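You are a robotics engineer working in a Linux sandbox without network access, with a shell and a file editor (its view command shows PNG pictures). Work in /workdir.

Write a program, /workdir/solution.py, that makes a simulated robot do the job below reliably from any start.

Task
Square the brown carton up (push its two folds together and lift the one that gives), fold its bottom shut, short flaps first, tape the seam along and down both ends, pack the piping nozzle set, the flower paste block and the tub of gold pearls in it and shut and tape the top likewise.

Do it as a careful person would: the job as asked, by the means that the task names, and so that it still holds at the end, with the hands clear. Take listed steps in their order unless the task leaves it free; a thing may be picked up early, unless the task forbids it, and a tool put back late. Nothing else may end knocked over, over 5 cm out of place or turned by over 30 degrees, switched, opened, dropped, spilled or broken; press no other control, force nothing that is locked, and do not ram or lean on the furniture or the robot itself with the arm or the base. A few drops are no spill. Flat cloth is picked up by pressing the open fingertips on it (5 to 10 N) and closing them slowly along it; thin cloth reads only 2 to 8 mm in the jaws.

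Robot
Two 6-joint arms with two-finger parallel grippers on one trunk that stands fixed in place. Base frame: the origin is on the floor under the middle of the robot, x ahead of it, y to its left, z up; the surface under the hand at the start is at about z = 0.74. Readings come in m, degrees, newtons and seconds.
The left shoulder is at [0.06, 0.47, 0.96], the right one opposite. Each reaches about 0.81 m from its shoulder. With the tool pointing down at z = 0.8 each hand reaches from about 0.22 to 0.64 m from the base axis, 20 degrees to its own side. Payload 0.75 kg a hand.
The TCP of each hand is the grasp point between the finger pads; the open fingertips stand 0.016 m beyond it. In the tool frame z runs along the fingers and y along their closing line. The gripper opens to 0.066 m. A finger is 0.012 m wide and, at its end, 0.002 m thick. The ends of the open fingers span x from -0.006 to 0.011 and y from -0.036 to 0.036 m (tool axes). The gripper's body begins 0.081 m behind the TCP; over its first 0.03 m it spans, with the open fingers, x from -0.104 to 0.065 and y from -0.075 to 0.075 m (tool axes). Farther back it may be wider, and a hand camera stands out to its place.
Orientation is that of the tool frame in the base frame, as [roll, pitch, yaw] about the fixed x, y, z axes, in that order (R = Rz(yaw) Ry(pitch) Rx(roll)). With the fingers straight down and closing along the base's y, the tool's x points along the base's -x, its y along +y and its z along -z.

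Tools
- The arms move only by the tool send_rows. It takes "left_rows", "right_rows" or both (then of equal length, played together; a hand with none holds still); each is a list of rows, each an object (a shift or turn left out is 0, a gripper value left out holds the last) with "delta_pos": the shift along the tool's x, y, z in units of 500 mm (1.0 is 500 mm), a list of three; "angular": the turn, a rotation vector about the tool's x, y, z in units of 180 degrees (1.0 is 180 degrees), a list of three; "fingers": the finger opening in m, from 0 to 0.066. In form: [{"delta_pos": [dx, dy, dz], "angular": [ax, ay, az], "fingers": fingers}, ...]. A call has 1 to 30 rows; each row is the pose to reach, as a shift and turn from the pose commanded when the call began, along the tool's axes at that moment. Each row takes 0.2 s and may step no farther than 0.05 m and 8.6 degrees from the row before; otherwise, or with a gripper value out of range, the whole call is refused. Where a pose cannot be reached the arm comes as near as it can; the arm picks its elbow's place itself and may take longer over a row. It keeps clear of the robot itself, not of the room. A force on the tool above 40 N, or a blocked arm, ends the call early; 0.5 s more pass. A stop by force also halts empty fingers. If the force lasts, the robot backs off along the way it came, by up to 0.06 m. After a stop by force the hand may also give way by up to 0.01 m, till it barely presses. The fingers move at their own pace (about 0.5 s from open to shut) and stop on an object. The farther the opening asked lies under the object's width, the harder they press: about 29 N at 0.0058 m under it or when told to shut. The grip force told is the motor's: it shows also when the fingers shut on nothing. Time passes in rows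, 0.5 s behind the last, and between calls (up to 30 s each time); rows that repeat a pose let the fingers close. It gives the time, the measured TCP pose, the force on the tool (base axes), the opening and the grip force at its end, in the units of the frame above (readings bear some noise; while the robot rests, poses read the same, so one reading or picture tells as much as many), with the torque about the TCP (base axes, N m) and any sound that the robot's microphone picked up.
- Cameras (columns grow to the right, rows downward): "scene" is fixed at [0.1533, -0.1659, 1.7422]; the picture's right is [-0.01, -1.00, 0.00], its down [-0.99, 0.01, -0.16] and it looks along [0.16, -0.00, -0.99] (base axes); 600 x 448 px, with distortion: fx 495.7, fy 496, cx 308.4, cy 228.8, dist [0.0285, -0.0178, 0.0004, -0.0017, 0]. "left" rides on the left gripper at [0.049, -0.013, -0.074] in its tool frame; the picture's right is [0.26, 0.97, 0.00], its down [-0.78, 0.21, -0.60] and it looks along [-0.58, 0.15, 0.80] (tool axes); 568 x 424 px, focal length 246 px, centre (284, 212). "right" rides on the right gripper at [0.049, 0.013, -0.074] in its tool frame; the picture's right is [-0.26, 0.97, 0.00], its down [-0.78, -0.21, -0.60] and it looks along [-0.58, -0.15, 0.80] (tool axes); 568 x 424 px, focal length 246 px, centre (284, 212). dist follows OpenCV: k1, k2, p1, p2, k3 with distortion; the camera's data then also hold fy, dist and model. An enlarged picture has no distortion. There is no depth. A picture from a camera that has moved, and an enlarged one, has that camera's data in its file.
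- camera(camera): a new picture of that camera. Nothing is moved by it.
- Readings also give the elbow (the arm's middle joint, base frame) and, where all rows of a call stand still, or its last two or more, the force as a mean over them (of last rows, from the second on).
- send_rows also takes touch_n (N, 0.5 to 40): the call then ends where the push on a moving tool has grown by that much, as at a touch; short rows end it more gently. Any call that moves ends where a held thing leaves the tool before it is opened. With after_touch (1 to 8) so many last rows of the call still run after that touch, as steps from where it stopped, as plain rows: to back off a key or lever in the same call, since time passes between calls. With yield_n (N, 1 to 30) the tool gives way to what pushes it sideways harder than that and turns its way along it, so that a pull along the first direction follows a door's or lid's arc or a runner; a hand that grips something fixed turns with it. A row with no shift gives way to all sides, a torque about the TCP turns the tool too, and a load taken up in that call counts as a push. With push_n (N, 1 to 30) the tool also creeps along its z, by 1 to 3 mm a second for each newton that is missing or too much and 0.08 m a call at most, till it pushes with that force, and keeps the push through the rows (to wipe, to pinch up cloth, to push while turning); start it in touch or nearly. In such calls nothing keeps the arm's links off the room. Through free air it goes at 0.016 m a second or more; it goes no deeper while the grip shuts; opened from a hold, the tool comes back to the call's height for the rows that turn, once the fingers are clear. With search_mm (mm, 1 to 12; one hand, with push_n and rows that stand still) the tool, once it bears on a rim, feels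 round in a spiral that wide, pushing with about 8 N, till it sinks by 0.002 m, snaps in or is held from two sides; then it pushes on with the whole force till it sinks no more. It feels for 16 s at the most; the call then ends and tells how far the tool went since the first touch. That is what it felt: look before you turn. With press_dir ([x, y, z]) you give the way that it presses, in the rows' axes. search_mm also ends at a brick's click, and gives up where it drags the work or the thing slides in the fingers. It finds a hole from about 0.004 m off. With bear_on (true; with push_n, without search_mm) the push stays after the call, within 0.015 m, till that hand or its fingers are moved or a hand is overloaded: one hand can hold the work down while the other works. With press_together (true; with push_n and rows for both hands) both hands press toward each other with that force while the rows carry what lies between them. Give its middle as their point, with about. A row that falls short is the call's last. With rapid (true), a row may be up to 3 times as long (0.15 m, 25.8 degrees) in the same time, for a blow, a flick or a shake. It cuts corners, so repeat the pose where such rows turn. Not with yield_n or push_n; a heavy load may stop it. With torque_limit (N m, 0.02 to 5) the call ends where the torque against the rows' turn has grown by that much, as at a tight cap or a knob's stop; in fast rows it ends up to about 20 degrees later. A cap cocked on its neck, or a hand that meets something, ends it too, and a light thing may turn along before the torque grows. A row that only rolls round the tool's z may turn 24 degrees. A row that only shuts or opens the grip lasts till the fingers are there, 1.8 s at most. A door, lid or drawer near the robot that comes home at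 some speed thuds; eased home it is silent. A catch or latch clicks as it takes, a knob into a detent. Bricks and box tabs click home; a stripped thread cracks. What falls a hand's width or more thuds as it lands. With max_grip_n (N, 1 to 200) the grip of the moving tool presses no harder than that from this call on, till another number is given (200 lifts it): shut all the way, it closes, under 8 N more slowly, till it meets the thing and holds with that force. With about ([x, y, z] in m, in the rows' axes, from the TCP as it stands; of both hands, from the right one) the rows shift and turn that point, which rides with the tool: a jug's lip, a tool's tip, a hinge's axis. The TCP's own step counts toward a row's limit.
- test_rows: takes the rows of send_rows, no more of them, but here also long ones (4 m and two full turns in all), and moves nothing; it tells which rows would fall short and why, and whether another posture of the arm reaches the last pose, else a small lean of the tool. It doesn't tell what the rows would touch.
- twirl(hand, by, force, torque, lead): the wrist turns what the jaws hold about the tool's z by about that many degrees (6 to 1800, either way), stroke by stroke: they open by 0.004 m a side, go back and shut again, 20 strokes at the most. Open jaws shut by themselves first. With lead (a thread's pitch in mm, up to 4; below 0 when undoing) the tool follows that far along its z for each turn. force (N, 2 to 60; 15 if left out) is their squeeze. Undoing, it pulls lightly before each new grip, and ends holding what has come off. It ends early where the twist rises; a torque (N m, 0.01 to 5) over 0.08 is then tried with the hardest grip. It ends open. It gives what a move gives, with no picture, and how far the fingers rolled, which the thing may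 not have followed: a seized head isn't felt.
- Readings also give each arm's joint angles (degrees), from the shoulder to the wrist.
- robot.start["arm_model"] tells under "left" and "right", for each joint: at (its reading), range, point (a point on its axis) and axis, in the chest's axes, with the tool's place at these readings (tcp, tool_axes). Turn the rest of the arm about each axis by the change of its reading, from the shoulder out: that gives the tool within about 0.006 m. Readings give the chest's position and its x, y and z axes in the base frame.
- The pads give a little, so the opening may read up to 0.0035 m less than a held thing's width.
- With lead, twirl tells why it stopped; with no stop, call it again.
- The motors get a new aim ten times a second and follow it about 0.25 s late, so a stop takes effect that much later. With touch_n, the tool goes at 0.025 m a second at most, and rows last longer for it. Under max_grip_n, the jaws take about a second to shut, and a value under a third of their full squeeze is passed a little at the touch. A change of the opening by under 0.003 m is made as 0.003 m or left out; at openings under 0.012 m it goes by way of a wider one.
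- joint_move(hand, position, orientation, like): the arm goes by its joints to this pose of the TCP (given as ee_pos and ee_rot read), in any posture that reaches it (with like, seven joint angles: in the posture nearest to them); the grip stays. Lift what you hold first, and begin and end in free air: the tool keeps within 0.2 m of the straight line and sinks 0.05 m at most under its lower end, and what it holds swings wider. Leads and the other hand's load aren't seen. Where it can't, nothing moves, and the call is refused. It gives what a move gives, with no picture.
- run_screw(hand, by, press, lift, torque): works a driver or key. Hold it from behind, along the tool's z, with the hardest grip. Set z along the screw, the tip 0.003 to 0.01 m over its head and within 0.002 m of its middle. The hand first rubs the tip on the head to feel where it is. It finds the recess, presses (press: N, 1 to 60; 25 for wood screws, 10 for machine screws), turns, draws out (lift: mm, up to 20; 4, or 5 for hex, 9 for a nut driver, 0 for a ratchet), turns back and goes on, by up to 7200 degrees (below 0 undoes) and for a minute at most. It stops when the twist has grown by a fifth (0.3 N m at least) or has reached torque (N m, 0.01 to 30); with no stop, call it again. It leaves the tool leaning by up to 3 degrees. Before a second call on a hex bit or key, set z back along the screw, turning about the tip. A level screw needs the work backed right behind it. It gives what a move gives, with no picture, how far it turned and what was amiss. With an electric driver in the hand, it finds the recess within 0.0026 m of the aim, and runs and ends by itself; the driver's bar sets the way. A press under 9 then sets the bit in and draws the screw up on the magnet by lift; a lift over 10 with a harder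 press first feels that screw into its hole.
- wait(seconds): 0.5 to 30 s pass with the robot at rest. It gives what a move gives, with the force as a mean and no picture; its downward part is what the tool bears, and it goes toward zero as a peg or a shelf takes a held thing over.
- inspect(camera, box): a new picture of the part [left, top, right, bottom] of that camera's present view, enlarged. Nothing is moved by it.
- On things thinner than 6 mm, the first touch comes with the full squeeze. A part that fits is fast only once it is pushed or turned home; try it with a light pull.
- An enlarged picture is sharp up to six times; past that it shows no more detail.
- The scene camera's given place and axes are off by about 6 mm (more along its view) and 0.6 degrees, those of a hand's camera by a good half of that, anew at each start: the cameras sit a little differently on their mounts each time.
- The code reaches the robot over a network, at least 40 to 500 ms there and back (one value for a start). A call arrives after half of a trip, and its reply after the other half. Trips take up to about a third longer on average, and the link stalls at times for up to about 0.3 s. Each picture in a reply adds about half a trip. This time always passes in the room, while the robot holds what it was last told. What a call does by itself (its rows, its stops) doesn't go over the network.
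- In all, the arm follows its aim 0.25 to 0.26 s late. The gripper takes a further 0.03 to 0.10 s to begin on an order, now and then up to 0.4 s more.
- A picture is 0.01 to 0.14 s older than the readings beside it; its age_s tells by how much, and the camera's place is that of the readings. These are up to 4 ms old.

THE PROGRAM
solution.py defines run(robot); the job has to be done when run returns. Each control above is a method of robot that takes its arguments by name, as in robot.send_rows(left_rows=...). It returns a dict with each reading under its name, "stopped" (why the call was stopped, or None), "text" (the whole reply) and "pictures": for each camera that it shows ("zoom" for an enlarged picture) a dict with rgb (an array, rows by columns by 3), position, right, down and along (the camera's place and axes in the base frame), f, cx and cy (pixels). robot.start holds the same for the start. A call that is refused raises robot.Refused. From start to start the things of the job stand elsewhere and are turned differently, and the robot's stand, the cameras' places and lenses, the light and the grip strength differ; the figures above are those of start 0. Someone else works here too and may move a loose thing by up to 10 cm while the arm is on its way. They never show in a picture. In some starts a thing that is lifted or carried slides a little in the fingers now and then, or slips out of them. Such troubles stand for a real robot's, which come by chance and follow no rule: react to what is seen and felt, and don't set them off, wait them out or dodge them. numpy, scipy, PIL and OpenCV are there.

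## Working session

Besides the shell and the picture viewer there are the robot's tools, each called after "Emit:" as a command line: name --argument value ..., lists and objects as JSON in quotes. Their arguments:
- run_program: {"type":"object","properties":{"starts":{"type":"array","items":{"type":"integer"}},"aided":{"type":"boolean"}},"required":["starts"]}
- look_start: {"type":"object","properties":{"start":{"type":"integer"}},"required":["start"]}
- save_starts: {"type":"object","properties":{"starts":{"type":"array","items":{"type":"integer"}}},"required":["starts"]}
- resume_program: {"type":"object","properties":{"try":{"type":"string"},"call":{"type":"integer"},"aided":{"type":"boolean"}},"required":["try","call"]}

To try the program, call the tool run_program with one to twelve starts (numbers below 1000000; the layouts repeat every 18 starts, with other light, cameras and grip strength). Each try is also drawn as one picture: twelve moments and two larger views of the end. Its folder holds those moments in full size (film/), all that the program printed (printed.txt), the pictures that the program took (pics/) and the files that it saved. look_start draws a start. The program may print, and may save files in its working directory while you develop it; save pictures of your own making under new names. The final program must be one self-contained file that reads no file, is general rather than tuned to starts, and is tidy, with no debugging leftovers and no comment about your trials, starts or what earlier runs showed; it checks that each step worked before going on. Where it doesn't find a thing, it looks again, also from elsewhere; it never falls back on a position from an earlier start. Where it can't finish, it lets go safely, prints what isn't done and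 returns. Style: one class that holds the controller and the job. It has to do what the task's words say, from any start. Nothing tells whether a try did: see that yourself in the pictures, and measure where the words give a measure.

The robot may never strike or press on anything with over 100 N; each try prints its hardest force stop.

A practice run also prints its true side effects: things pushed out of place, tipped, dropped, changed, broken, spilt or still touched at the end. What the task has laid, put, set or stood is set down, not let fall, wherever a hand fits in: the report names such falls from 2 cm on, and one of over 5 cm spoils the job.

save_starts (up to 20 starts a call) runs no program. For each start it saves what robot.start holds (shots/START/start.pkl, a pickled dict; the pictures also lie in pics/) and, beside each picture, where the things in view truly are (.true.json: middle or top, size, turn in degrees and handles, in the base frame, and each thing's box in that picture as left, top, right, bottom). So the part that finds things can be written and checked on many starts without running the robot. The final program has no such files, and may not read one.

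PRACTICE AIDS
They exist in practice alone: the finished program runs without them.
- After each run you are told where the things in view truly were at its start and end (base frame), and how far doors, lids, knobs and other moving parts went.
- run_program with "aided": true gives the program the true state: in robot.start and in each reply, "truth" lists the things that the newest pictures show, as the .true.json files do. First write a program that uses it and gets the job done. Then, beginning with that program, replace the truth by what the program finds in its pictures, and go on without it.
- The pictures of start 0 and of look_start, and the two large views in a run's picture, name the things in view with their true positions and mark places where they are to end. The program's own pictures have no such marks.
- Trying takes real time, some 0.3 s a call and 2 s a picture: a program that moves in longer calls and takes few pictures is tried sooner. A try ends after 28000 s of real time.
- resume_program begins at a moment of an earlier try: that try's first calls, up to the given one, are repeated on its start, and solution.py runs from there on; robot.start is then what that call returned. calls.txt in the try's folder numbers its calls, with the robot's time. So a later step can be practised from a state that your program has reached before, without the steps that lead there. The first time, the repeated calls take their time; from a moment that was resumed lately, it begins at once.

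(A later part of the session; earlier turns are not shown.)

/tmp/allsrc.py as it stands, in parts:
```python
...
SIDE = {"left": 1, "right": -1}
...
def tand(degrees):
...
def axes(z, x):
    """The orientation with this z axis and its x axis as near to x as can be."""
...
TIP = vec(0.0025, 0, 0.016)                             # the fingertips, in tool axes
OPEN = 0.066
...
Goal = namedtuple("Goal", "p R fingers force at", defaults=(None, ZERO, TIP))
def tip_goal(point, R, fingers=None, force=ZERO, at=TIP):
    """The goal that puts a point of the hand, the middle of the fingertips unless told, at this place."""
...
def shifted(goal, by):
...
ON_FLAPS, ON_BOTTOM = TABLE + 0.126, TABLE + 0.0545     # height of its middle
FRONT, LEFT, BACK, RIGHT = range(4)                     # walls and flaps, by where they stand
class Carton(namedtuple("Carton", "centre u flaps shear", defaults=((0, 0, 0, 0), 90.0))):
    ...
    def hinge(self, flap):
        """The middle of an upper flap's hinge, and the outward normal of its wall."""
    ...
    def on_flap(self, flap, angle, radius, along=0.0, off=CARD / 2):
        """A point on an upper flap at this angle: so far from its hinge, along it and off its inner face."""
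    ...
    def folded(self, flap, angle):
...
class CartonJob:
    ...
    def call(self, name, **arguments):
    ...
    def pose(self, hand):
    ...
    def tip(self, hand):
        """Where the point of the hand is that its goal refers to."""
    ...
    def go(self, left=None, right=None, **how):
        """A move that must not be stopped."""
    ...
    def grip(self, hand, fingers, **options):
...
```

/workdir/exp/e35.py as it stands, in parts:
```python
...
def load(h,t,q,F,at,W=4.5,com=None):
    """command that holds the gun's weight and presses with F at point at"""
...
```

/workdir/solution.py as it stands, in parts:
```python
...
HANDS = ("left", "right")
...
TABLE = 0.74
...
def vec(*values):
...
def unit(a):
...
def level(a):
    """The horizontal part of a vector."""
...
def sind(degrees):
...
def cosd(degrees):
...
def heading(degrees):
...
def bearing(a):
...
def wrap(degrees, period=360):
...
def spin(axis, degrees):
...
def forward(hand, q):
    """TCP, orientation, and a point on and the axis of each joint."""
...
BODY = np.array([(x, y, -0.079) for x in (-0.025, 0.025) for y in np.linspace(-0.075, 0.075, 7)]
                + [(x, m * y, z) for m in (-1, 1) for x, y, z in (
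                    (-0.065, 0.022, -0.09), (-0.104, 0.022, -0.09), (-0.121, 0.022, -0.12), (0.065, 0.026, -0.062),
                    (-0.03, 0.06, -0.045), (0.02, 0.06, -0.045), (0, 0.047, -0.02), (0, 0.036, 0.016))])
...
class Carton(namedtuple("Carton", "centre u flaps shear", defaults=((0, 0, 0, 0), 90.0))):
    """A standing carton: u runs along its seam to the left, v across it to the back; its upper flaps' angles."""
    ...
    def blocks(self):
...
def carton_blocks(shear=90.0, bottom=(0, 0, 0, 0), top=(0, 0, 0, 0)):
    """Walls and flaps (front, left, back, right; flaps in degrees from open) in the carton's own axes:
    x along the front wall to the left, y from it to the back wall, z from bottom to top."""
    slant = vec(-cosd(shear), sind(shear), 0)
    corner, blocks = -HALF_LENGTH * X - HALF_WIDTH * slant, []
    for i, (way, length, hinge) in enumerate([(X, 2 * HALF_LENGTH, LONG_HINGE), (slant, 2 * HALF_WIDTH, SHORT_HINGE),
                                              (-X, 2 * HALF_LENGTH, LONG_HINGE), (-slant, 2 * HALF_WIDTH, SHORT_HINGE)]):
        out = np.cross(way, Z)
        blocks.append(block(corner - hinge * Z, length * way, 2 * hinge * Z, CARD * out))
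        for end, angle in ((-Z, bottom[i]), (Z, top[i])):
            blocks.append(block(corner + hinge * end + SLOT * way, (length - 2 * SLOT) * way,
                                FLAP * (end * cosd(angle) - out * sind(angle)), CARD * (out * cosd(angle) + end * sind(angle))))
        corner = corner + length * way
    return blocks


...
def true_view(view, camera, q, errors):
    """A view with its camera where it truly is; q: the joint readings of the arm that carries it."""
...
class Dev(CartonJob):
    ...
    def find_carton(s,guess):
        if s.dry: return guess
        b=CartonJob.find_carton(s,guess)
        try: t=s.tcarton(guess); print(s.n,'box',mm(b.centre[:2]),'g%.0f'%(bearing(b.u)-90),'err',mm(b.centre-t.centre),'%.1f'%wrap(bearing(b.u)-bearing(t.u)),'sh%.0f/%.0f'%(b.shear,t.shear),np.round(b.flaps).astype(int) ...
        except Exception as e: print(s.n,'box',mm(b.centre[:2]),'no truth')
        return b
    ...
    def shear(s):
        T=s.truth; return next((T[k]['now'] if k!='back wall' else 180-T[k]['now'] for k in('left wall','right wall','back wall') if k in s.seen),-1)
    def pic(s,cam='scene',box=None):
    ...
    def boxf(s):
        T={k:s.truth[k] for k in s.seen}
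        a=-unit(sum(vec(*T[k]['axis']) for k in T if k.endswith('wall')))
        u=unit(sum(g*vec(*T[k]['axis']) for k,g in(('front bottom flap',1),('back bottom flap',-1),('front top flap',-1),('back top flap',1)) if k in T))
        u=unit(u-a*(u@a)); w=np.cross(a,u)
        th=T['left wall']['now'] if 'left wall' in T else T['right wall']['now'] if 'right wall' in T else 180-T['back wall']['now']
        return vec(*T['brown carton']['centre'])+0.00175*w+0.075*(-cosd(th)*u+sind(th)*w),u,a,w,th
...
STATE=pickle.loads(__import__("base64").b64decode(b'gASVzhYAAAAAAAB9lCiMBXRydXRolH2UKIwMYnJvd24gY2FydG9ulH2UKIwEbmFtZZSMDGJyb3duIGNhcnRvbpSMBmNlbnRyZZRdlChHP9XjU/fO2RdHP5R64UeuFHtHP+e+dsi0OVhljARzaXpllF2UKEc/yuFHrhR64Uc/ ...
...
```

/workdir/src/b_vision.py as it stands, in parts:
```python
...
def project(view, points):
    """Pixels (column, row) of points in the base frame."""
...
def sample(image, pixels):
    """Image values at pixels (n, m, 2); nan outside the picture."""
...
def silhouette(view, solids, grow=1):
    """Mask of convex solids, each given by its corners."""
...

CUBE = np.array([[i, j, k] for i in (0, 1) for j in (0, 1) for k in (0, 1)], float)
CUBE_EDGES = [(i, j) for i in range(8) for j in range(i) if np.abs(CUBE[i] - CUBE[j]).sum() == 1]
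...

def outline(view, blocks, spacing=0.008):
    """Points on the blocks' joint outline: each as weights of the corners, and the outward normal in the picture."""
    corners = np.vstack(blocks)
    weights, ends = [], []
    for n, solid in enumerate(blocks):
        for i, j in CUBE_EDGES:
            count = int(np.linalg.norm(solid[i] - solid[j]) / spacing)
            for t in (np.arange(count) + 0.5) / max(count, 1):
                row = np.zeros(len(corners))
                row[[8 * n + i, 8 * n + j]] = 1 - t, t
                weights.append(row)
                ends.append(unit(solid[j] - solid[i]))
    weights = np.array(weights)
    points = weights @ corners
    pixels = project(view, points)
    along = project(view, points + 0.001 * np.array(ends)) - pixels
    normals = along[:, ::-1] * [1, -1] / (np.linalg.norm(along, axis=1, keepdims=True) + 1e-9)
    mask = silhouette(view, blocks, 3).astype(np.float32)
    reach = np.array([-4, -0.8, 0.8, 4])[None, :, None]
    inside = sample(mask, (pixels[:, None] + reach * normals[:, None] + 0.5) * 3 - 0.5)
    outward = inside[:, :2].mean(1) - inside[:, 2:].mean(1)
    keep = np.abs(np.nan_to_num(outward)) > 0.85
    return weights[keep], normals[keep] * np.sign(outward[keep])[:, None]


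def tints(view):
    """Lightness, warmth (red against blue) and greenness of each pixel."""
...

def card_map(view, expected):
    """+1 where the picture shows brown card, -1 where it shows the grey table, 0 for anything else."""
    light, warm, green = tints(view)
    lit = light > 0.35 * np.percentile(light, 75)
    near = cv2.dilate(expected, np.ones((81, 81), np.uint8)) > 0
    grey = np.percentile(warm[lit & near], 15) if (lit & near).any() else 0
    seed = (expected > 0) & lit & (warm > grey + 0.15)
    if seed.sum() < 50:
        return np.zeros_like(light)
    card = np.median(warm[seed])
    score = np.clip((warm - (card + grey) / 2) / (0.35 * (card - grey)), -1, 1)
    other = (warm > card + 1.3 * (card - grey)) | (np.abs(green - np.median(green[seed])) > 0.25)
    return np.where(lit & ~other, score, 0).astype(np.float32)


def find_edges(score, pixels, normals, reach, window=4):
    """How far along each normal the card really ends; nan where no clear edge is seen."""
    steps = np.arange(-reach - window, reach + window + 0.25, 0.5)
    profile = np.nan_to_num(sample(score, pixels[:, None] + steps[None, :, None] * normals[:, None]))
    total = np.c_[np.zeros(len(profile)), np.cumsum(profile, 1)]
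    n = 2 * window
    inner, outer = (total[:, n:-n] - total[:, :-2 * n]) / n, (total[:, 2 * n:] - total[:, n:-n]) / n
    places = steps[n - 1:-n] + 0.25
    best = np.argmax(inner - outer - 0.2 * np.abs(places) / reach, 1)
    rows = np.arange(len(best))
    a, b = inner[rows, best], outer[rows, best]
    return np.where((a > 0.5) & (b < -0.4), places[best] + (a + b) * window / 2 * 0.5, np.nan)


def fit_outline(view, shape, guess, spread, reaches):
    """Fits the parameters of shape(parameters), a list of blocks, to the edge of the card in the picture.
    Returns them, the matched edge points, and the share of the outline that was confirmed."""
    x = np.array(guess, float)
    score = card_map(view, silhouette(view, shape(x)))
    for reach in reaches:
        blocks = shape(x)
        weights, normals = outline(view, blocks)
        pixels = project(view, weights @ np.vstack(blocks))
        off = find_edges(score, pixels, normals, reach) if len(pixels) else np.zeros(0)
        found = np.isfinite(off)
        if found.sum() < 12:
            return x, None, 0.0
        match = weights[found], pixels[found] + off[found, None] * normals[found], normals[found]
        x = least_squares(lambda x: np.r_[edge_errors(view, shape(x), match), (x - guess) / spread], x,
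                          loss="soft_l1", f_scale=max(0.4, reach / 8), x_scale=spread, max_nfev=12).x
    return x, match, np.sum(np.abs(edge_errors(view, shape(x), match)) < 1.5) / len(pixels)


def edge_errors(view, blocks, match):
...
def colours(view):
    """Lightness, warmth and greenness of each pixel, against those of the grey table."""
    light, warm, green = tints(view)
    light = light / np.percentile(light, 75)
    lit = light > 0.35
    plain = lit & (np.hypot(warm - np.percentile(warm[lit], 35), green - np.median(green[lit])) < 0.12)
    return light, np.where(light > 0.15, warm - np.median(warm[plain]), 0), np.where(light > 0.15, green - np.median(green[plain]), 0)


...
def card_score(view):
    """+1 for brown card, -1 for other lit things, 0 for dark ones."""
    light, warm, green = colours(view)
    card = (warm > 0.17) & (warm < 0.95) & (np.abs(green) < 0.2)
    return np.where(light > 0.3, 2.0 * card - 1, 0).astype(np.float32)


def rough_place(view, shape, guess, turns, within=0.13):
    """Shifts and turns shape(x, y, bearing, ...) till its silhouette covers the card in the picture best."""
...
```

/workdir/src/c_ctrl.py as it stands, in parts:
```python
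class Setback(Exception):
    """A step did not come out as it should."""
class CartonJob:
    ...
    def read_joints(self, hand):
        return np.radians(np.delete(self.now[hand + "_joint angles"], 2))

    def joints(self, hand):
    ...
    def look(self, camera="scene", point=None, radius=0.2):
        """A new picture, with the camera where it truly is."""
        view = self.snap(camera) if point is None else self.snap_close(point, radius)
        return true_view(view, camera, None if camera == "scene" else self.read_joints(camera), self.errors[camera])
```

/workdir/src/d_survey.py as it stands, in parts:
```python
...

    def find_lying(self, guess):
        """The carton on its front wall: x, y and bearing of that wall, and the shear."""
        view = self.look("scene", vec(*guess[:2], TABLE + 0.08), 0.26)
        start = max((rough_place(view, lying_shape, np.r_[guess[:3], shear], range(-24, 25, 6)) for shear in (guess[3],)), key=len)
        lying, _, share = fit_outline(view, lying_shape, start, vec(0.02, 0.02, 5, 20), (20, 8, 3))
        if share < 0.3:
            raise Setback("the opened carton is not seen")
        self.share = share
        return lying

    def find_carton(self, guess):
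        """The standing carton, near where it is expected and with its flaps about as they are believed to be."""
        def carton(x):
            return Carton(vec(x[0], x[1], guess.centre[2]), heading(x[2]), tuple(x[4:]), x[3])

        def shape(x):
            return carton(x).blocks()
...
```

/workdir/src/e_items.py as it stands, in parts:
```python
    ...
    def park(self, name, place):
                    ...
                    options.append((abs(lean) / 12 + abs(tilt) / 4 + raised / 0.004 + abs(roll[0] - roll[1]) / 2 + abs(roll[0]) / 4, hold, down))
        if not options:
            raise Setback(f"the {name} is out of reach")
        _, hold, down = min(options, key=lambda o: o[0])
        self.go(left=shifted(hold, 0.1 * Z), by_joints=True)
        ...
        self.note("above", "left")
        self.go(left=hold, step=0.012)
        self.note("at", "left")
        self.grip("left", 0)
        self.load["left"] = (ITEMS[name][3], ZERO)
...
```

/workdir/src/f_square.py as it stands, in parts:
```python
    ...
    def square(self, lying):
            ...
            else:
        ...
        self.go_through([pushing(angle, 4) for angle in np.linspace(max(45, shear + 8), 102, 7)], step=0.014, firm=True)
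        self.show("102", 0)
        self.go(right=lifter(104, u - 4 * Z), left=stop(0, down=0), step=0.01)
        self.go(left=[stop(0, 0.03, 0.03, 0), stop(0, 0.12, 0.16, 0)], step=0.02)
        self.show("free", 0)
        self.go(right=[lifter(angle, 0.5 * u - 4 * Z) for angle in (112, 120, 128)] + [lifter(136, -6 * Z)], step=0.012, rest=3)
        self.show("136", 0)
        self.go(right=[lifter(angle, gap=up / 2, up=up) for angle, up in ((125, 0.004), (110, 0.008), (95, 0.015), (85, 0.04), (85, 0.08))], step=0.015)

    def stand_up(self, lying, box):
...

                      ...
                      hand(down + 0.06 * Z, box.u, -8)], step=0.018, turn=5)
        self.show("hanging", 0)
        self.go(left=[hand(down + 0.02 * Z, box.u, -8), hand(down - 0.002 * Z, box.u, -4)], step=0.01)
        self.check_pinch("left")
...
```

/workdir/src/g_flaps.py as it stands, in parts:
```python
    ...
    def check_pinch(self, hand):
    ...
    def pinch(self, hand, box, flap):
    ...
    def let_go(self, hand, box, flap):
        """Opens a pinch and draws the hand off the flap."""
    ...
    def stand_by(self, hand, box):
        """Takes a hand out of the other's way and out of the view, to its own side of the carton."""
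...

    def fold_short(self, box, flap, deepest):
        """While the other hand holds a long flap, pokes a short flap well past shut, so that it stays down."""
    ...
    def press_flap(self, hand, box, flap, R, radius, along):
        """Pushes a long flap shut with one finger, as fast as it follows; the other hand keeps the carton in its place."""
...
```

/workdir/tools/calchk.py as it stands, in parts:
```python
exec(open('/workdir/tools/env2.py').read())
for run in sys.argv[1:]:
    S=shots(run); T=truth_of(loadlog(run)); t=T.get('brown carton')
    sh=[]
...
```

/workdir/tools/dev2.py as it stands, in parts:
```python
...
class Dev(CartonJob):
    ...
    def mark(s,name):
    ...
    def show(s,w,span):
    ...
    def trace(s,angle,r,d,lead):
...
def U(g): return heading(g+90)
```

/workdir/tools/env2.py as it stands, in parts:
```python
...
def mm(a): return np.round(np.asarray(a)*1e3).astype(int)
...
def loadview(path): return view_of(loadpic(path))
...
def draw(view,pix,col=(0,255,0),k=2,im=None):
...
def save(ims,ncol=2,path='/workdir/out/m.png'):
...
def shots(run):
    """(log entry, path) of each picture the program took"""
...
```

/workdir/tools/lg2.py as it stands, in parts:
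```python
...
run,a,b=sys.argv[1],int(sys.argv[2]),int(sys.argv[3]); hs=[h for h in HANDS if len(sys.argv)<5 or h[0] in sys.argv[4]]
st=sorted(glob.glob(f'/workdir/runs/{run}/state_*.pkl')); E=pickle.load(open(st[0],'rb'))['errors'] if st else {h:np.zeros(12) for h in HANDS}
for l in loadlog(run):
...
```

View /workdir/out/m.png

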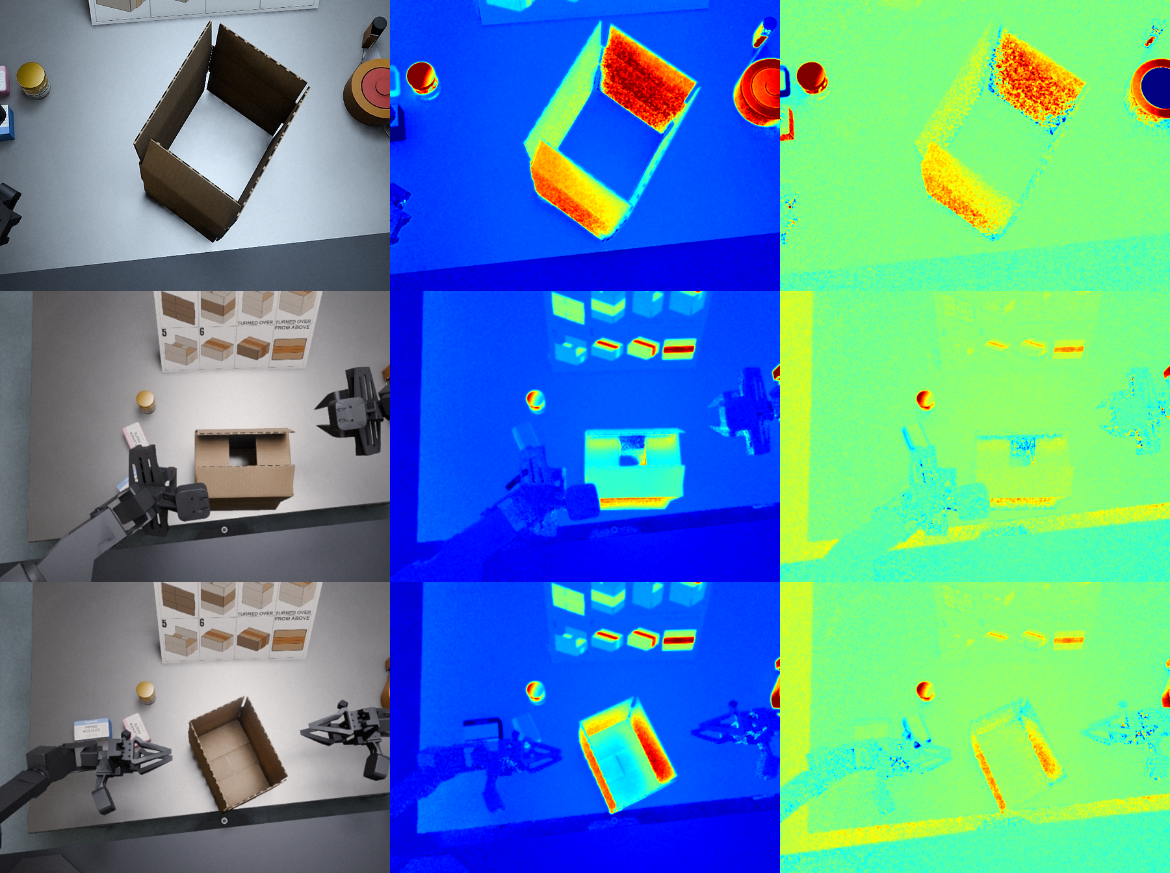

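```bash
cd /workdir && python3 - <<'E'
s=open('src/b_vision.py').read()
a=s.index('def card_map'); b=s.index('def find_edges')
s=s[:a]+'''def card_map(view, expected):
    """+1 where the picture shows brown card, -1 where it shows the grey table, 0 for anything else, nan if blanked."""
    light, warm, green = tints(view)
    light = light / np.percentile(light, 75)
    near = cv2.dilate(expected, np.ones((81, 81), np.uint8)) > 0
    grey = np.percentile(warm[(light > 0.35) & near], 15) if ((light > 0.35) & near).any() else 0
    seed = (expected > 0) & (light > 0.1) & (warm > grey + 0.15)
    if seed.sum() < 50:
        return np.zeros_like(light)
    card = min(np.median(warm[seed]), grey + 0.5)
    score = np.clip((warm - (card + grey) / 2) / (0.35 * (card - grey)), -1, 1)
    gaudy = (light > 0.45) & ((warm > card + 1.3 * (card - grey)) | (np.abs(green - np.median(green[near])) > 0.3))
    score[gaudy | ((light < 0.3) & (score < 1))] = 0
    return np.where(view.rgb.any(2), score, np.nan).astype(np.float32)


'''+s[b:]
s=s.replace('''    return x, match, np.sum(np.abs(edge_errors(view, shape(x), match)) < 1.5) / len(pixels)''','''    return x, match, np.sum(np.abs(edge_errors(view, shape(x), match)) < slack) / max(40, np.isfinite(sample(score, pixels[None])).sum())''')
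s=s.replace('def fit_outline(view, shape, guess, spread, reaches):','def fit_outline(view, shape, guess, spread, reaches, slack=1.5):')
s=s.replace("and the share of the outline that was confirmed","and the share of the visible outline that was confirmed")
s=s.replace('''    return light, np.where(light > 0.15, warm - np.median(warm[plain]), 0), np.where(light > 0.15, green - np.median(green[plain]), 0)''','''    return light, np.where(light > 0.04, warm - np.median(warm[plain]), 0), np.where(light > 0.04, green - np.median(green[plain]), 0)''')
s=s.replace('''    card = (warm > 0.17) & (warm < 0.95) & (np.abs(green) < 0.2)
    return np.where(light > 0.3, 2.0 * card - 1, 0).astype(np.float32)''','''    card = np.where(light > 0.4, (warm > 0.17) & (warm < 0.95) & (np.abs(green) < 0.2), warm > 0.25)
    return np.where(card | (light > 0.3), 2.0 * card - 1, 0).astype(np.float32)''')
s=s.replace('''CUBE = np.array''','''def blanked(view, solids):
    """The view with these solids painted black."""
    return view._replace(rgb=view.rgb * (1 - silhouette(view, solids))[..., None])


CUBE = np.array''',1)
s=s.replace('''def outline(view''','''def arm_solids(hand, q):
    """Hulls round the gripper, the wrist and the two links of an arm."""
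    p, R, points, _ = forward(hand, q)
    ball = (CUBE - 0.5) * 0.085
    return [p + (BODY * vec(1.08, 1.08, 1)) @ R.T] + [np.vstack([a + ball, b + ball]) for a, b in (
        (p - 0.12 * R[:, 2], points[3]), (points[3], points[2]), (points[2], points[1]))]


def outline(view''',1)
open('src/b_vision.py','w').write(s)
s=open('src/c_ctrl.py').read()
s=s.replace('''        return true_view(view, camera, None if camera == "scene" else self.read_joints(camera), self.errors[camera])''','''        if camera != "scene":
            return true_view(view, camera, self.read_joints(camera), self.errors[camera])
        return blanked(true_view(view, camera, None, self.errors[camera]), [s for h in HANDS for s in arm_solids(h, self.joints(h))])''')
open('src/c_ctrl.py','w').write(s)
s=open('src/d_survey.py').read()
a=s.index('    def find_lying')
s=s[:a]+'''    def find_lying(self, guess):
        """The carton on its front wall: x, y and bearing of that wall, and the shear."""
        view = self.look("scene", vec(*guess[:2], TABLE + 0.08), 0.24)
        start = rough_place(view, lying_shape, guess, range(-24, 25, 6))
        lying, _, self.share = fit_outline(view, lying_shape, start, vec(0.02, 0.02, 5, 20), (20, 8, 3), 2.5)
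        if self.share < 0.45:
            raise Setback("the opened carton is not seen")
        return lying

    def find_carton(self, guess):
        """The standing carton, near where it is expected and with its flaps about as they are believed to be."""
        box, self.share = fit_carton(self.look("scene", guess.centre, 0.22), guess)
        if self.share < 0.4:
            raise Setback("the carton is not seen")
        return box
'''
open('src/d_survey.py','w').write(s)
s=open('src/b_vision.py').read()
s+='''

def fit_carton(view, guess):
    """The standing carton that fits the picture best, and the share of its outline that was confirmed."""
    def carton(x):
        return Carton(vec(x[0], x[1], guess.centre[2]), heading(x[2]), tuple(x[4:]), x[3])

    def shape(x):
        return carton(x).blocks()

    start = rough_place(view, shape, np.r_[guess.centre[:2], bearing(guess.u), guess.shear, guess.flaps], range(-24, 25, 6))
    x, _, share = fit_outline(view, shape, start, vec(0.02, 0.02, 5, 2, 1, 1, 1, 1), (20, 10, 5, 3), 2.5)
    return carton(x), share
'''
open('src/b_vision.py','w').write(s)
E
cat > tools/boxchk.py <<'E'
"""boxchk.py run [calls...]: refit standing carton on the zooms of a run, vs truth"""
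exec(open('/workdir/tools/env2.py').read())
import time
def tbox(T):
    T={t['name'].replace('brown carton ',''):t for t in T}
    a=-unit(sum(vec(*T[k]['axis']) for k in T if k.endswith('wall')))
    if abs(a[2])<0.9: return None
    u=unit(sum(g*vec(*T[k]['axis']) for k,g in(('front bottom flap',1),('back bottom flap',-1),('front top flap',-1),('back top flap',1)) if k in T)); w=np.cross(a,u)
    th=T['left wall']['now'] if 'left wall' in T else T['right wall']['now'] if 'right wall' in T else 180-T['back wall']['now']
    C=vec(*T['brown carton']['centre'])+0.00175*w+0.075*(-cosd(th)*u+sind(th)*w); end='bottom' if a[2]<0 else 'top'
    s=np.sign(u@heading(140)); u=unit(level(u))*s; sv=np.sign(w@np.cross(u,Z)); g=lambda n:T.get(f'{n} {end} flap',{'now':0})['now']
    f=[g('front'),g('left'),g('back'),g('right')]
    if s<0: f[1],f[3]=f[3],f[1]
    if sv<0: f[0],f[2]=f[2],f[0]
    return Carton(C,u,tuple(f),th if s*sv>0 else 180-th)
def trueview(l,f,E):
    v=loadview(f); cam=l[2]['camera']; q={h:np.radians(np.delete(l[4][h+'_joint angles'],2)) for h in HANDS}
    if cam!='scene': return true_view(v,cam,q[cam],E[cam])
    return blanked(true_view(v,cam,None,E[cam]),[s for h in HANDS for s in arm_solids(h,q[h]+E[h][:6])])
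def errors_of(run):
    st=sorted(glob.glob(f'/workdir/runs/{run}/state_*.pkl'))
    if st: return pickle.load(open(st[0],'rb'))['errors']
    import re,base64
    return pickle.loads(base64.b64decode(re.search(r"b64decode\(b'([^']*)'",open(f'/workdir/runs/{run}/solution.py').read()).group(1)))['errors']
if __name__=='__main__' and sys.argv[0].endswith('boxchk.py'):
    run=sys.argv[1]; E=errors_of(run); ims=[]; rng=np.random.default_rng(0)
    for l,f in shots(run):
        if l[1]!='inspect' or len(sys.argv)>2 and str(l[0]) not in sys.argv[2:]: continue
        try: t=tbox(l[3])
        except Exception: t=None
        if t is None: continue
        v=trueview(l,f,E); g=Carton(t.centre+level(rng.normal(0,.02,3)),spin(Z,rng.normal(0,6))@t.u,tuple(t.flaps+rng.normal(0,4,4)),88); t0=time.time(); b,sh=fit_carton(v,g)
        print(l[0],'err',mm(b.centre-t.centre),'%.1f'%wrap(bearing(b.u)-bearing(t.u)),'sh%.0f/%.0f'%(b.shear,t.shear),np.round(b.flaps),np.round(t.flaps),'s%.2f'%sh,'%.1fs'%(time.time()-t0))
        w,n=outline(v,b.blocks()); ims.append(cv2.resize(draw(v,project(v,w@np.vstack(b.blocks())),k=1),None,fx=.7,fy=.7))
    save(ims[-6:],3)
E
python3 tools/boxchk.py 049_start10; cat tools/calchk.py | head -30; python3 tools/calchk.py 047_start10 | tail -12
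```

```text
102 err [7 8 0] 0.4 sh71/73 [ 0.  1. -1. -0.] [ 0.  0. -5.  0.] s0.47 0.3s
112 err [3 6 0] 1.2 sh82/83 [-1. 19. -5. -2.] [-0. 19. -6.  0.] s0.68 0.2s
exec(open('/workdir/tools/env2.py').read())
for run in sys.argv[1:]:
    S=shots(run); T=truth_of(loadlog(run)); t=T.get('brown carton')
    sh=[]
    for l,f in S[1:10]:
        cam=l[2]['camera']; sh.append((loadview(f),cam,None if cam=='scene' else np.radians(np.delete(l[4][cam+'_joint angles'],2))))
    tr=np.r_[t['centre'][:2],wrap(t['yaw']+180)]
    g=fit_outline(sh[0][0],flat_shape,tr,vec(.02,.02,5),(25,8,3))[0]
    E,x,s=solve_errors(sh,g)
    src=open('/workdir/src/b_w_calib.py').read().replace('flat_shape(x)','flat_shape(flat)'); G=dict(globals()); exec(src,G)
    E2,x2,s2=G['solve_errors'](sh,tr)
    print(run,'scene-only',np.round((g-tr)*[1e3,1e3,1],1),'cal',np.round((x-tr)*[1e3,1e3,1],1),np.round(s,1))
    for EE,xx in((E,x),(E2,tr)):
        o=[]
        for shot in sh:
            v=true_view(*shot,EE[shot[1]]); _,m,_=fit_outline(v,lambda d:flat_shape(xx),np.zeros(1),np.ones(1),(3,)); o.append(np.median(np.abs(edge_errors(v,flat_shape(xx),m))) if m else -1)
        print('  res',np.round(o,2),'mount',mm(EE['left'][6:]),mm(EE['right'][6:]),mm(EE['scene']))
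    for h in HANDS:
        print(' ',h[0],np.round(np.degrees(E[h][:6]),1),np.round(np.degrees(E2[h][:6]),1),end=' ')
        for p in(vec(.35,0,.76),vec(.45,.33*SIDE[h],.76),vec(.35,0,.93)):
            q=inverse(h,p,leaning(-outward(h,p),20,-X)); print(mm(forward(h,q+E[h][:6])[0]-forward(h,q+E2[h][:6])[0]),end='')
        print()
    v1,v2=true_view(sh[0][0],'scene',None,E['scene']),true_view(sh[0][0],'scene',None,E2['scene']); o=[]
    for p in(vec(.35,0,.76),vec(.45,.33,.76),vec(.45,-.33,.76),vec(.35,0,.93)):
        d=v1.R@v2.R.T@(p-v2.p); o.append(mm(v1.p+d*(p[2]-v1.p[2])/d[2]-p)[:2])
    print('  scene',*o)
047_start10 scene-only [ -7.4 -13.3  -0.7] cal [1.8 7.4 0. ] [0.8 0.7 0.7 0.7 0.3 0.5 0.8 0.7 0.2]
  res [0.43 0.3  0.25 0.23 0.4  0.31 0.23 0.27 0.52] mount [ 3  1 -5 -6  6  0] [ 0  2  5 -3  0  0] [ 1 -2 12 21 -6 13]
  res [0.45 0.34 0.37 0.28 0.44 0.29 0.28 0.36 0.63] mount [ 1  2 -1 -3  8  0] [ 2  4  1  3 -2  0] [-1 -5 11 17 -6 11]
  l [-1.4  0.2  0.3  1.9  0.7 -1.5] [-1.1  0.  -0.   2.   0.5 -1.4] [ 1  4 -3][-2  3 -2][ 2  4 -3]
  r [ 0.1  0.2 -0.9  1.8 -0.7 -0.4] [-0.1  0.4 -0.5  1.6 -0.6 -0.5] [0 4 4][3 3 3][-1  3  5]
  scene [2 7] [2 8] [2 8] [2 7]/tmp/allsrc.py:24: RuntimeWarning: invalid value encountered in divide
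  return np.asarray(a, float) / np.linalg.norm(a)
```

```bash
cd /workdir && python3 - <<'E'
s=open('src/f_square.py').read()
s=s.replace('''step=0.012, rest=3)
        self.show("136", 0)
''','''step=0.012)
        self.call("wait", seconds=12)
''').replace('''        self.show("free", 0)
''','').replace('''        self.show("102", 0)
''','').replace('''        self.show("hanging", 0)
''','')
open('src/f_square.py','w').write(s)
E
python3 tools/mk2.py x/g3.py runs/047_start10/state_b.pkl && python3 tools/dry2.py runs/047_start10 71
```

```text
dry ok, calls to 153 sim s 202>>> 115 ['fold_short:1000'] {'arms': 15}
>>> 130 ['fold_short:1000'] {'arms': 17}
```

Emit:
resume_program --try "047_start10" --call 71 --aided true

```text
start 10: the program ran to its end; ended at 321 s after 79 calls; force stops 1, the hardest at 46 N; side effects: kit carton back bottom is still touched; kit carton front bottom is still touched; picture: runs/050_start10/film.png
truly, at the start (base frame, m): brown carton middle [0.352, -0.018, 0.742], turned -100.0 degrees; piping nozzle set middle [0.284, 0.248, 0.76], turned 39.0 degrees; brown carton inside top [0.308, -0.01, 0.818], turned -100.0 degrees; flower paste block middle [0.398, 0.242, 0.757], turned -127.0 degrees; tub of gold pearls middle [0.494, 0.216, 0.772], turned -70.0 degrees; brown carton left wall middle [0.357, 0.012, 0.748], turned to 2.0 degrees (shut 90.0, open 0.0); brown carton left bottom flap middle [0.274, 0.027, 0.748], turned to 0.0 degrees (shut 90.0, open 0.0); brown carton left top flap middle [0.441, -0.004, 0.748], turned to 0.0 degrees (shut 90.0, open 0.0); brown carton front bottom flap middle [0.264, -0.001, 0.742], turned to 0.0 degrees (shut 90.0, open 0.0); brown carton front top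 flap middle [0.439, -0.034, 0.742], turned to 0.0 degrees (shut 90.0, open 0.0); brown carton back wall middle [0.324, -0.165, 0.751], turned to 178.0 degrees (shut 90.0, open 0.0); brown carton back bottom flap middle [0.237, -0.149, 0.751], turned to 0.0 degrees (shut 90.0, open 0.0); brown carton back top flap middle [0.412, -0.181, 0.751], turned to 0.0 degrees (shut 90.0, open 0.0); carton leaflet middle [0.708, -0.068, 0.873], turned -92.0 degrees; red tape gun middle [0.389, -0.362, 0.769], turned 20.0 degrees
truly, at the end (base frame, m): brown carton middle [0.306, -0.076, 0.866], turned -40.0 degrees; piping nozzle set middle [0.438, 0.342, 0.76], turned 91.0 degrees; brown carton inside top [0.356, -0.016, 0.909], turned -40.0 degrees; flower paste block middle [0.518, 0.343, 0.757], turned -89.0 degrees; tub of gold pearls middle [0.505, 0.251, 0.772], turned -70.0 degrees; brown carton front bottom flap middle [0.312, -0.068, 0.954], turned to 11.6 degrees (shut 90.0, open 0.0); brown carton back bottom flap middle [0.404, 0.043, 0.951], turned to 3.4 degrees (shut 90.0, open 0.0); brown carton left bottom flap middle [0.302, 0.03, 0.921], turned to 75.4 degrees (shut 90.0, open 0.0); brown carton back wall middle [0.404, 0.043, 0.862], turned to 89.9 degrees (shut 90.0, open 0.0); brown carton right bottom flap middle [0.409, -0.06, 0.919], turned to 77.5 degrees (shut 90.0, open 0.0); brown carton left wall middle [0.273, 0.052, 0.864], turned to 90.1 degrees (shut 90.0, open 0.0); brown carton right wall middle [0.437, -0.084, 0.864], turned to 90.1 degrees (shut 90.0, open 0.0); brown carton front top flap middle [0.304, -0.078, 0.778], turned to -1.4 degrees (shut 90.0, open 0.0); brown carton back top flap middle [0.394, 0.032, 0.776], turned to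 18.5 degrees (shut 90.0, open 0.0); brown carton left top flap middle [0.271, 0.051, 0.78], turned to -1.3 degrees (shut 90.0, open 0.0); brown carton right top flap middle [0.435, -0.085, 0.78], turned to 1.9 degrees (shut 90.0, open 0.0)
truly, parts that move: brown carton left wall turns from 90 (shut) to 0 (open) degrees: 2 at the start, 2 to 135 on the way, 90.1 at the end; brown carton left bottom flap turns from 90 (shut) to 0 (open) degrees: 0 at the start, 0 to 123.6 on the way, 75.4 at the end; brown carton left top flap turns from 90 (shut) to 0 (open) degrees: 0 at the start, -1.3 to 0 on the way, -1.3 at the end; brown carton front bottom flap turns from 90 (shut) to 0 (open) degrees: 0 at the start, -2.9 to 12.4 on the way, 11.6 at the end; brown carton front top flap turns from 90 (shut) to 0 (open) degrees: 0 at the start, -3.6 to 4.3 on the way, -1.4 at the end; brown carton back wall turns from 90 (shut) to 0 (open) degrees: 178 at the start, 45 to 178 on the way, 89.9 at the end; brown carton back bottom flap turns from 90 (shut) to 0 (open) degrees: 0 at the start, -22.6 to 7.9 on the way, 3.4 at the end; brown carton back top flap turns from 90 (shut) to 0 (open) degrees: 0 at the start, -3.4 to 18.6 on the way, 18.5 at the end
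82 14 sh 33.3 t 0 y -91.0 c [343  29 742]  d 14 Le[ 1 -3  0] Re[1 3 0]
90 lying [344.  25.  90.  88.] err [ 2. 16.  1. 89.] s0.71
MARK c 90 t186
99 box [337 -29] g51 err [4 6 0] 0.6 sh87/87 [ 4  0 -3 -1] s0.61 BB-5
MARK d 99 t208
104 55 sh 88.2 t 88 y -39.0 c [286 -95 866] BB-5 FB-3 LB52 d  Le[-2  2  4] Re[-1 -1  2]
109 box [336 -32] g52 err [1 4 0] -0.0 sh88/87 [ 4 22 -6 -1] s0.56 BB-5 LB21
MARK e 109 t228
113 box [336 -31] g53 err [ 2  6 -1] 1.2 sh87/87 [ 3 22 -5 -2] s0.69 BB-5 LB21
117 poke sh 91.8 t 90 y -40.0 c [284 -95 867] BB-5 LB85 d  Le[-3  0 -2] Re[-1  0 -2]
119 poke sh 92.7 t 90 y -39.0 c [277 -87 867] BB-5 LB118 d  Le[-6 -6  9] Re[-9  7 -2]
123 box [336 -32] g52 err [ 3  5 -1] 0.6 sh90/90 [ 2 86 -5 -1] s0.75 BB-5 FB3 LB74
MARK f 123 t265
130 box [336 -31] g52 err [ 3  6 -1] 0.9 sh89/90 [ 9 86 -6 -1] s0.56 BB-6 LB74
134 poke sh 90.9 t 90 y -41.0 c [278 -99 866] BB-6 LB74 RB92 d  Le[-3 -4  1] Re[-2 -1 -4]
136 poke sh 92.9 t 90 y -41.0 c [ 279 -106  866] BB-8 BT-3 LB74 RB124 d  Le[-5 -6  1] Re[-11  15   5]
140 box [329 -32] g50 err [ 2  5 -1] 0.8 sh88/87 [ 2 85 -6 88] s0.50 BB-6 LB74 RB77
MARK g 140 t308
-1/r61/d0/l3 7/r60/d-6/l3 15/r59/d-10/l7 18/r60/d-16/l13 21/r59/d-20/l19 23/r61/d-22/l25 25/r64/d-22/l34   STOP 150 row 2 (right hand): the force on the tool passed its limit 
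FAIL Setback('stopped in row 2 (right hand): the force on the tool passed its limit at 46 N (the readings are from after the stop)') ['run:1138', 'fold_long:1027', 'press_flap:1019', 'go:675']
```

```bash
cd /workdir
python3 - <<'E'
s=open('src/g_flaps.py').read()
a=s.index('    def fold_short'); 
s=s[:a]+'''    def press_flap(self, hand, box, flap, end, finger):
        """Pushes a flap down as fast as it follows, while the other hand keeps the carton in its place.
        finger(angle, off) is the pushing hand's goal. Returns the carton and the angle reached."""
        holder = "left" if hand == "right" else "right"
        (hinge, out), held, angle = box.hinge(flap), self.pose(holder)[0], box.flaps[flap]
        self.go(**{hand: [finger(angle, 0.02), finger(angle, 0.006)]}, step=0.015)
        angles = []
        while True:
            drift, lead = level(self.pose(holder)[0] - held), self.want[hand].p - self.pose(hand)[0]
            arm = self.tip(hand) - hinge - drift
            radius = max(0.01, np.hypot(arm @ out, arm[2]))
            angles.append(90 + wrap(np.degrees(np.arctan2(-arm @ out, arm[2]) + np.arcsin(0.0045 / radius)) - 90))
            self.trace(angles[-1], radius, drift @ out, lead)
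            if angles[-1] > end - 1 or np.linalg.norm(lead) > 0.02 and angles[-1] < max(angles[:-2], default=-90) + 4 or len(angles) > 20:
                return box._replace(centre=box.centre + drift), angles[-1]
            goal = finger(min(angles[-1] + 16, end + 3), 0.0045)
            self.go(**{hand: shifted(goal, 0.5 * drift + lead * min(1.0, 0.045 / (np.linalg.norm(lead) + 1e-9))),
                       holder: shifted(self.want[holder], -0.5 * drift)}, step=0.012)

    def fold_short(self, box, flap, deepest, hold=15):
        """While the other hand holds a long flap, pokes a short flap well past shut, so that it stays down."""
        hand, holder = ("left", "right") if flap == LEFT else ("right", "left")
        s, out, holding = -SIDE[hand], box.hinge(flap)[1], self.want[holder]

        def poke(angle, off):
            radius, along, tilt, lean = (np.interp(angle, (30, 75, 115, 150), column) for column in (
                (0.06, 0.058, 0.048, 0.043), (0.048, 0.04, 0.025, 0.025), (18, 20, 10, -3), (32, 18, 14, 14)))
            R = axes(-Z - out * tand(tilt) + s * box.v * tand(lean), -s * box.v)
            return tip_goal(box.on_flap(flap, angle, radius, s * along, off), R, 0.0)

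        self.go(**{hand: shifted(poke(box.flaps[flap], 0.03), 0.04 * Z)}, by_joints=True)
        angle = self.press_flap(hand, box, flap, deepest, poke)[1]
        self.show("poke", 0)
        self.call("wait", seconds=hold)
        self.go(**{hand: [poke(angle - 30, 0.0045), poke(80, 0.006), shifted(poke(80, 0.006), 0.08 * Z)], holder: holding}, step=0.02)
        self.check_pinch(holder)
        return box.folded(flap, 0.62 * angle - 2)

    def fold_long(self, box):
        """The right hand pushes the front flap down and holds it, the left the back flap; it stays astride the seam."""
        def pusher(flap, R, radius, along):
            finger = TIP + 0.0335 * Y * np.sign(R[:, 1] @ box.v)
            return lambda angle, off: tip_goal(box.on_flap(flap, angle, radius, along, off), R, OPEN, at=finger)

        front = pusher(FRONT, axes(-Z + box.v * tand(17) + box.u * tand(12), box.u), 0.06, -0.02)
        self.go(right=shifted(front(box.flaps[FRONT], 0.03), 0.05 * Z), by_joints=True)
        box, angle = self.press_flap("right", box, FRONT, 90, front)
        if angle < 80:
            raise Setback("the front flap does not go down")
        self.grip("left", OPEN)
        box, angle = self.press_flap("left", box, BACK, 90, pusher(BACK, axes(-Z - box.u * tand(30), box.u), 0.047, 0.05))
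        if angle < 80:
            raise Setback("the back flap does not go down")
        self.go(right=[shifted(Goal(*self.pose("right")), by) for by in (0.05 * Z - 0.01 * box.v, 0.12 * (Z - box.u) - 0.05 * box.v)])
        return box._replace(flaps=(90,) * 4)
'''
open('src/g_flaps.py','w').write(s)
E
cat > x/g4.py <<'E'
def run(robot):
    b=Dev(robot,STATE); box=b.find_carton(Carton(vec(.33,-.03,ON_FLAPS),U(50),(0,75,-6,75)))
    box=box.folded(RIGHT,65)
    for hold in(15,30,30):
        b.fold_short(box,RIGHT,136,hold); b.show('rest',0)
    b.fold_short(box,RIGHT,155,15); b.show('rest',0); b.stand_by('right',box)
    b.pinch('right',box,FRONT); b.let_go('left',box,BACK); b.stand_by('left',box); box=b.find_carton(box); box=box.folded(LEFT,65)
    b.fold_short(box,LEFT,136,15); b.show('rest',0); b.stand_by('left',box)
    b.pinch('left',box,BACK); b.let_go('right',box,FRONT); b.stand_by('right',box); box=b.find_carton(box._replace(flaps=(0,85,-6,85))); b.mark('g')
    box=b.fold_long(box); b.stand_by('right',box); box=b.find_carton(box); b.mark('h')
E
python3 tools/mk2.py x/g4.py runs/050_start10/state_g.pkl && python3 tools/dry2.py runs/050_start10 140
```

```text
dry ok, calls to 228 sim s 228>>> 193 ['fold_short:1010'] {'arms': 19}
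>>> 202 ['fold_short:1014'] {'arms': 15}
```

Emit:
resume_program --try "050_start10" --call 140 --aided true

```text
start 10: the program ran to its end; ended at 537 s after 104 calls; force stops 0; side effects: kit carton back bottom is still touched; kit carton front bottom is still touched; picture: runs/051_start10/film.png
truly, at the start (base frame, m): brown carton middle [0.352, -0.018, 0.742], turned -100.0 degrees; piping nozzle set middle [0.284, 0.248, 0.76], turned 39.0 degrees; brown carton inside top [0.308, -0.01, 0.818], turned -100.0 degrees; flower paste block middle [0.398, 0.242, 0.757], turned -127.0 degrees; tub of gold pearls middle [0.494, 0.216, 0.772], turned -70.0 degrees; brown carton left wall middle [0.357, 0.012, 0.748], turned to 2.0 degrees (shut 90.0, open 0.0); brown carton left bottom flap middle [0.274, 0.027, 0.748], turned to 0.0 degrees (shut 90.0, open 0.0); brown carton left top flap middle [0.441, -0.004, 0.748], turned to 0.0 degrees (shut 90.0, open 0.0); brown carton front bottom flap middle [0.264, -0.001, 0.742], turned to 0.0 degrees (shut 90.0, open 0.0); brown carton front top flap middle [0.439, -0.034, 0.742], turned to 0.0 degrees (shut 90.0, open 0.0); brown carton back wall middle [0.324, -0.165, 0.751], turned to 178.0 degrees (shut 90.0, open 0.0); brown carton back bottom flap middle [0.237, -0.149, 0.751], turned to 0.0 degrees (shut 90.0, open 0.0); brown carton back top flap middle [0.412, -0.181, 0.751], turned to 0.0 degrees (shut 90.0, open 0.0); carton leaflet middle [0.708, -0.068, 0.873], turned -92.0 degrees; red tape gun middle [0.389, -0.362, 0.769], turned 20.0 degrees
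truly, at the end (base frame, m): brown carton middle [0.292, -0.102, 0.866], turned -35.0 degrees; piping nozzle set middle [0.438, 0.342, 0.76], turned 91.0 degrees; flower paste block middle [0.518, 0.343, 0.757], turned -89.0 degrees; tub of gold pearls middle [0.505, 0.251, 0.772], turned -70.0 degrees; brown carton left bottom flap middle [0.281, -0.001, 0.913], turned to 89.6 degrees (shut 90.0, open 0.0); brown carton front bottom flap middle [0.314, -0.071, 0.918], turned to 88.7 degrees (shut 90.0, open 0.0); brown carton back bottom flap middle [0.36, -0.009, 0.918], turned to 89.0 degrees (shut 90.0, open 0.0); brown carton left wall middle [0.25, 0.022, 0.866], turned to 89.4 degrees (shut 90.0, open 0.0); brown carton back wall middle [0.383, 0.022, 0.866], turned to 90.6 degrees (shut 90.0, open 0.0); brown carton right bottom flap middle [0.394, -0.08, 0.912], turned to 92.0 degrees (shut 90.0, open 0.0); brown carton left top flap middle [0.251, 0.022, 0.781], turned to 0.0 degrees (shut 90.0, open 0.0); brown carton right wall middle [0.425, -0.102, 0.866], turned to 89.4 degrees (shut 90.0, open 0.0); brown carton front top flap middle [0.294, -0.101, 0.778], turned to 3.3 degrees (shut 90.0, open 0.0); brown carton right top flap middle [0.424, -0.102, 0.782], turned to 0.1 degrees (shut 90.0, open 0.0); red tape gun middle [0.389, -0.362, 0.769], turned 20.0 degrees; carton leaflet middle [0.708, -0.068, 0.873], turned -92.0 degrees
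truly, parts that move: brown carton left wall turns from 90 (shut) to 0 (open) degrees: 2 at the start, 2 to 135 on the way, 89.4 at the end; brown carton left bottom flap turns from 90 (shut) to 0 (open) degrees: 0 at the start, 0 to 132.6 on the way, 89.6 at the end; brown carton left top flap turns from 90 (shut) to 0 (open) degrees: 0 at the start, 0 to 0 on the way, 0 at the end; brown carton front bottom flap turns from 90 (shut) to 0 (open) degrees: 0 at the start, -2.9 to 90.3 on the way, 88.7 at the end; brown carton front top flap turns from 90 (shut) to 0 (open) degrees: 0 at the start, 0 to 4.4 on the way, 3.3 at the end; brown carton back wall turns from 90 (shut) to 0 (open) degrees: 178 at the start, 45 to 178 on the way, 90.6 at the end; brown carton back bottom flap turns from 90 (shut) to 0 (open) degrees: 0 at the start, -22.6 to 89 on the way, 89 at the end; brown carton back top flap turns from 90 (shut) to 0 (open) degrees: 0 at the start, -3.4 to 8.1 on the way, -0.2 at the end
141 box [329 -31] g50 err [ 2  6 -1] 0.7 sh88/87 [ 1 75 -6 75] s0.50 BB-6 LB74 RB77
64/r59/d0/l2 80/r55/d0/l2 95/r51/d0/l3 109/r50/d0/l2 120/r51/d0/l5 128/r50/d0/l13 134/r50/d0/l18 134/r51/d0/l25 134/r50/d0/l30 152 poke sh 93.1 t 90 y -40.0 c [ 285 -104  866] BB-6 LB74 RB129 d  Le[-2 -5  1] Re[-22  20   2]
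155 rest sh 87.4 t 90 y -38.0 c [281 -94 866] BB-6 LB74 RB78 d  Le[ 0 -1  1] Re[ 0 -2 -5]
64/r59/d0/l1 80/r55/d0/l2 94/r54/d-0/l2 108/r52/d-0/l3 124/r48/d-0/l4 133/r48/d-0/l9 136/r48/d-0/l12 164 poke sh 93.0 t 90 y -38.0 c [ 292 -102  866] BB-6 LB74 RB128 d  Le[-1 -3  1] Re[-8  8  2]
167 rest sh 87.5 t 90 y -38.0 c [282 -93 866] BB-6 LB74 RB79 d  Le[ 1 -1  0] Re[ 0 -2 -5]
65/r58/d0/l1 82/r56/d0/l3 93/r54/d0/l2 110/r51/d0/l2 123/r50/d0/l5 134/r47/d0/l9 137/r47/d0/l11 176 poke sh 93.1 t 90 y -38.0 c [ 294 -102  866] BB-6 LB74 RB129 d  Le[ 2 -1  1] Re[-8  7  1]
179 rest sh 89.2 t 90 y -38.0 c [286 -97 866] BB-6 LB74 RB80 d  Le[ 1 -2  1] Re[ 1 -2 -5]
65/r60/d0/l2 82/r55/d0/l2 97/r53/d0/l1 109/r50/d0/l3 126/r49/d0/l4 135/r47/d1/l9 141/r48/d0/l17 148/r48/d0/l25 150/r48/d0/l32 150/r47/d0/l38 191 poke sh 93.7 t 90 y -38.0 c [ 297 -105  866] BB-6 LB74 RB138 d  Le[ 3 -1  2] Re[-27  27   1]
194 rest sh 92.4 t 90 y -37.0 c [ 297 -103  866] BB-6 LB74 RB92 d  Le[ 2 -1  2] Re[ 0 -1 -4]
202 box [339 -39] g51 err [3 6 0] 0.9 sh91/91 [-1 75 -5 65] s0.62 BB-6 LB74 RB92
63/r59/d0/l1 80/r57/d0/l3 94/r53/d0/l1 110/r50/d0/l3 123/r47/d0/l4 137/r46/d0/l5 210 poke sh 92.4 t 90 y -40.0 c [ 288 -105  866] BB-6 LB133 RB92 d  Le[ 1 -3  3] Re[-3  3 -1]
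213 rest sh 89.5 t 90 y -40.0 c [ 288 -105  866] BB-6 LB80 RB92 d  Le[ 3  0 -4] Re[-3  2 -1]
221 box [341 -40] g51 err [3 5 0] 0.4 sh90/90 [ 0 84 -5 86] s0.56 BB-6 LB80 RB92
MARK g 221 t506
-3/r60/d-0/l2 6/r60/d-5/l3 16/r59/d-9/l5 29/r59/d-11/l10 43/r60/d-6/l9 59/r60/d-4/l7 74/r61/d-3/l7 90/r61/d-1/l5 -10/r44/d-1/l4 -1/r50/d0/l8 4/r50/d-0/l17 13/r50/d-0/l22 20/r50/d-1/l29 36/r50/d-1/l28 55/r51/d-1/l23 72/r52/d0/l19 88/r51/d0/l16 92/r51/d1/l12 244 box [340 -36] g55 err [3 4 0] 0.5 sh89/89 [90 90 90 90] s0.88 BB89 FB89 FT3 LB90 RB92
MARK h 244 t537
```

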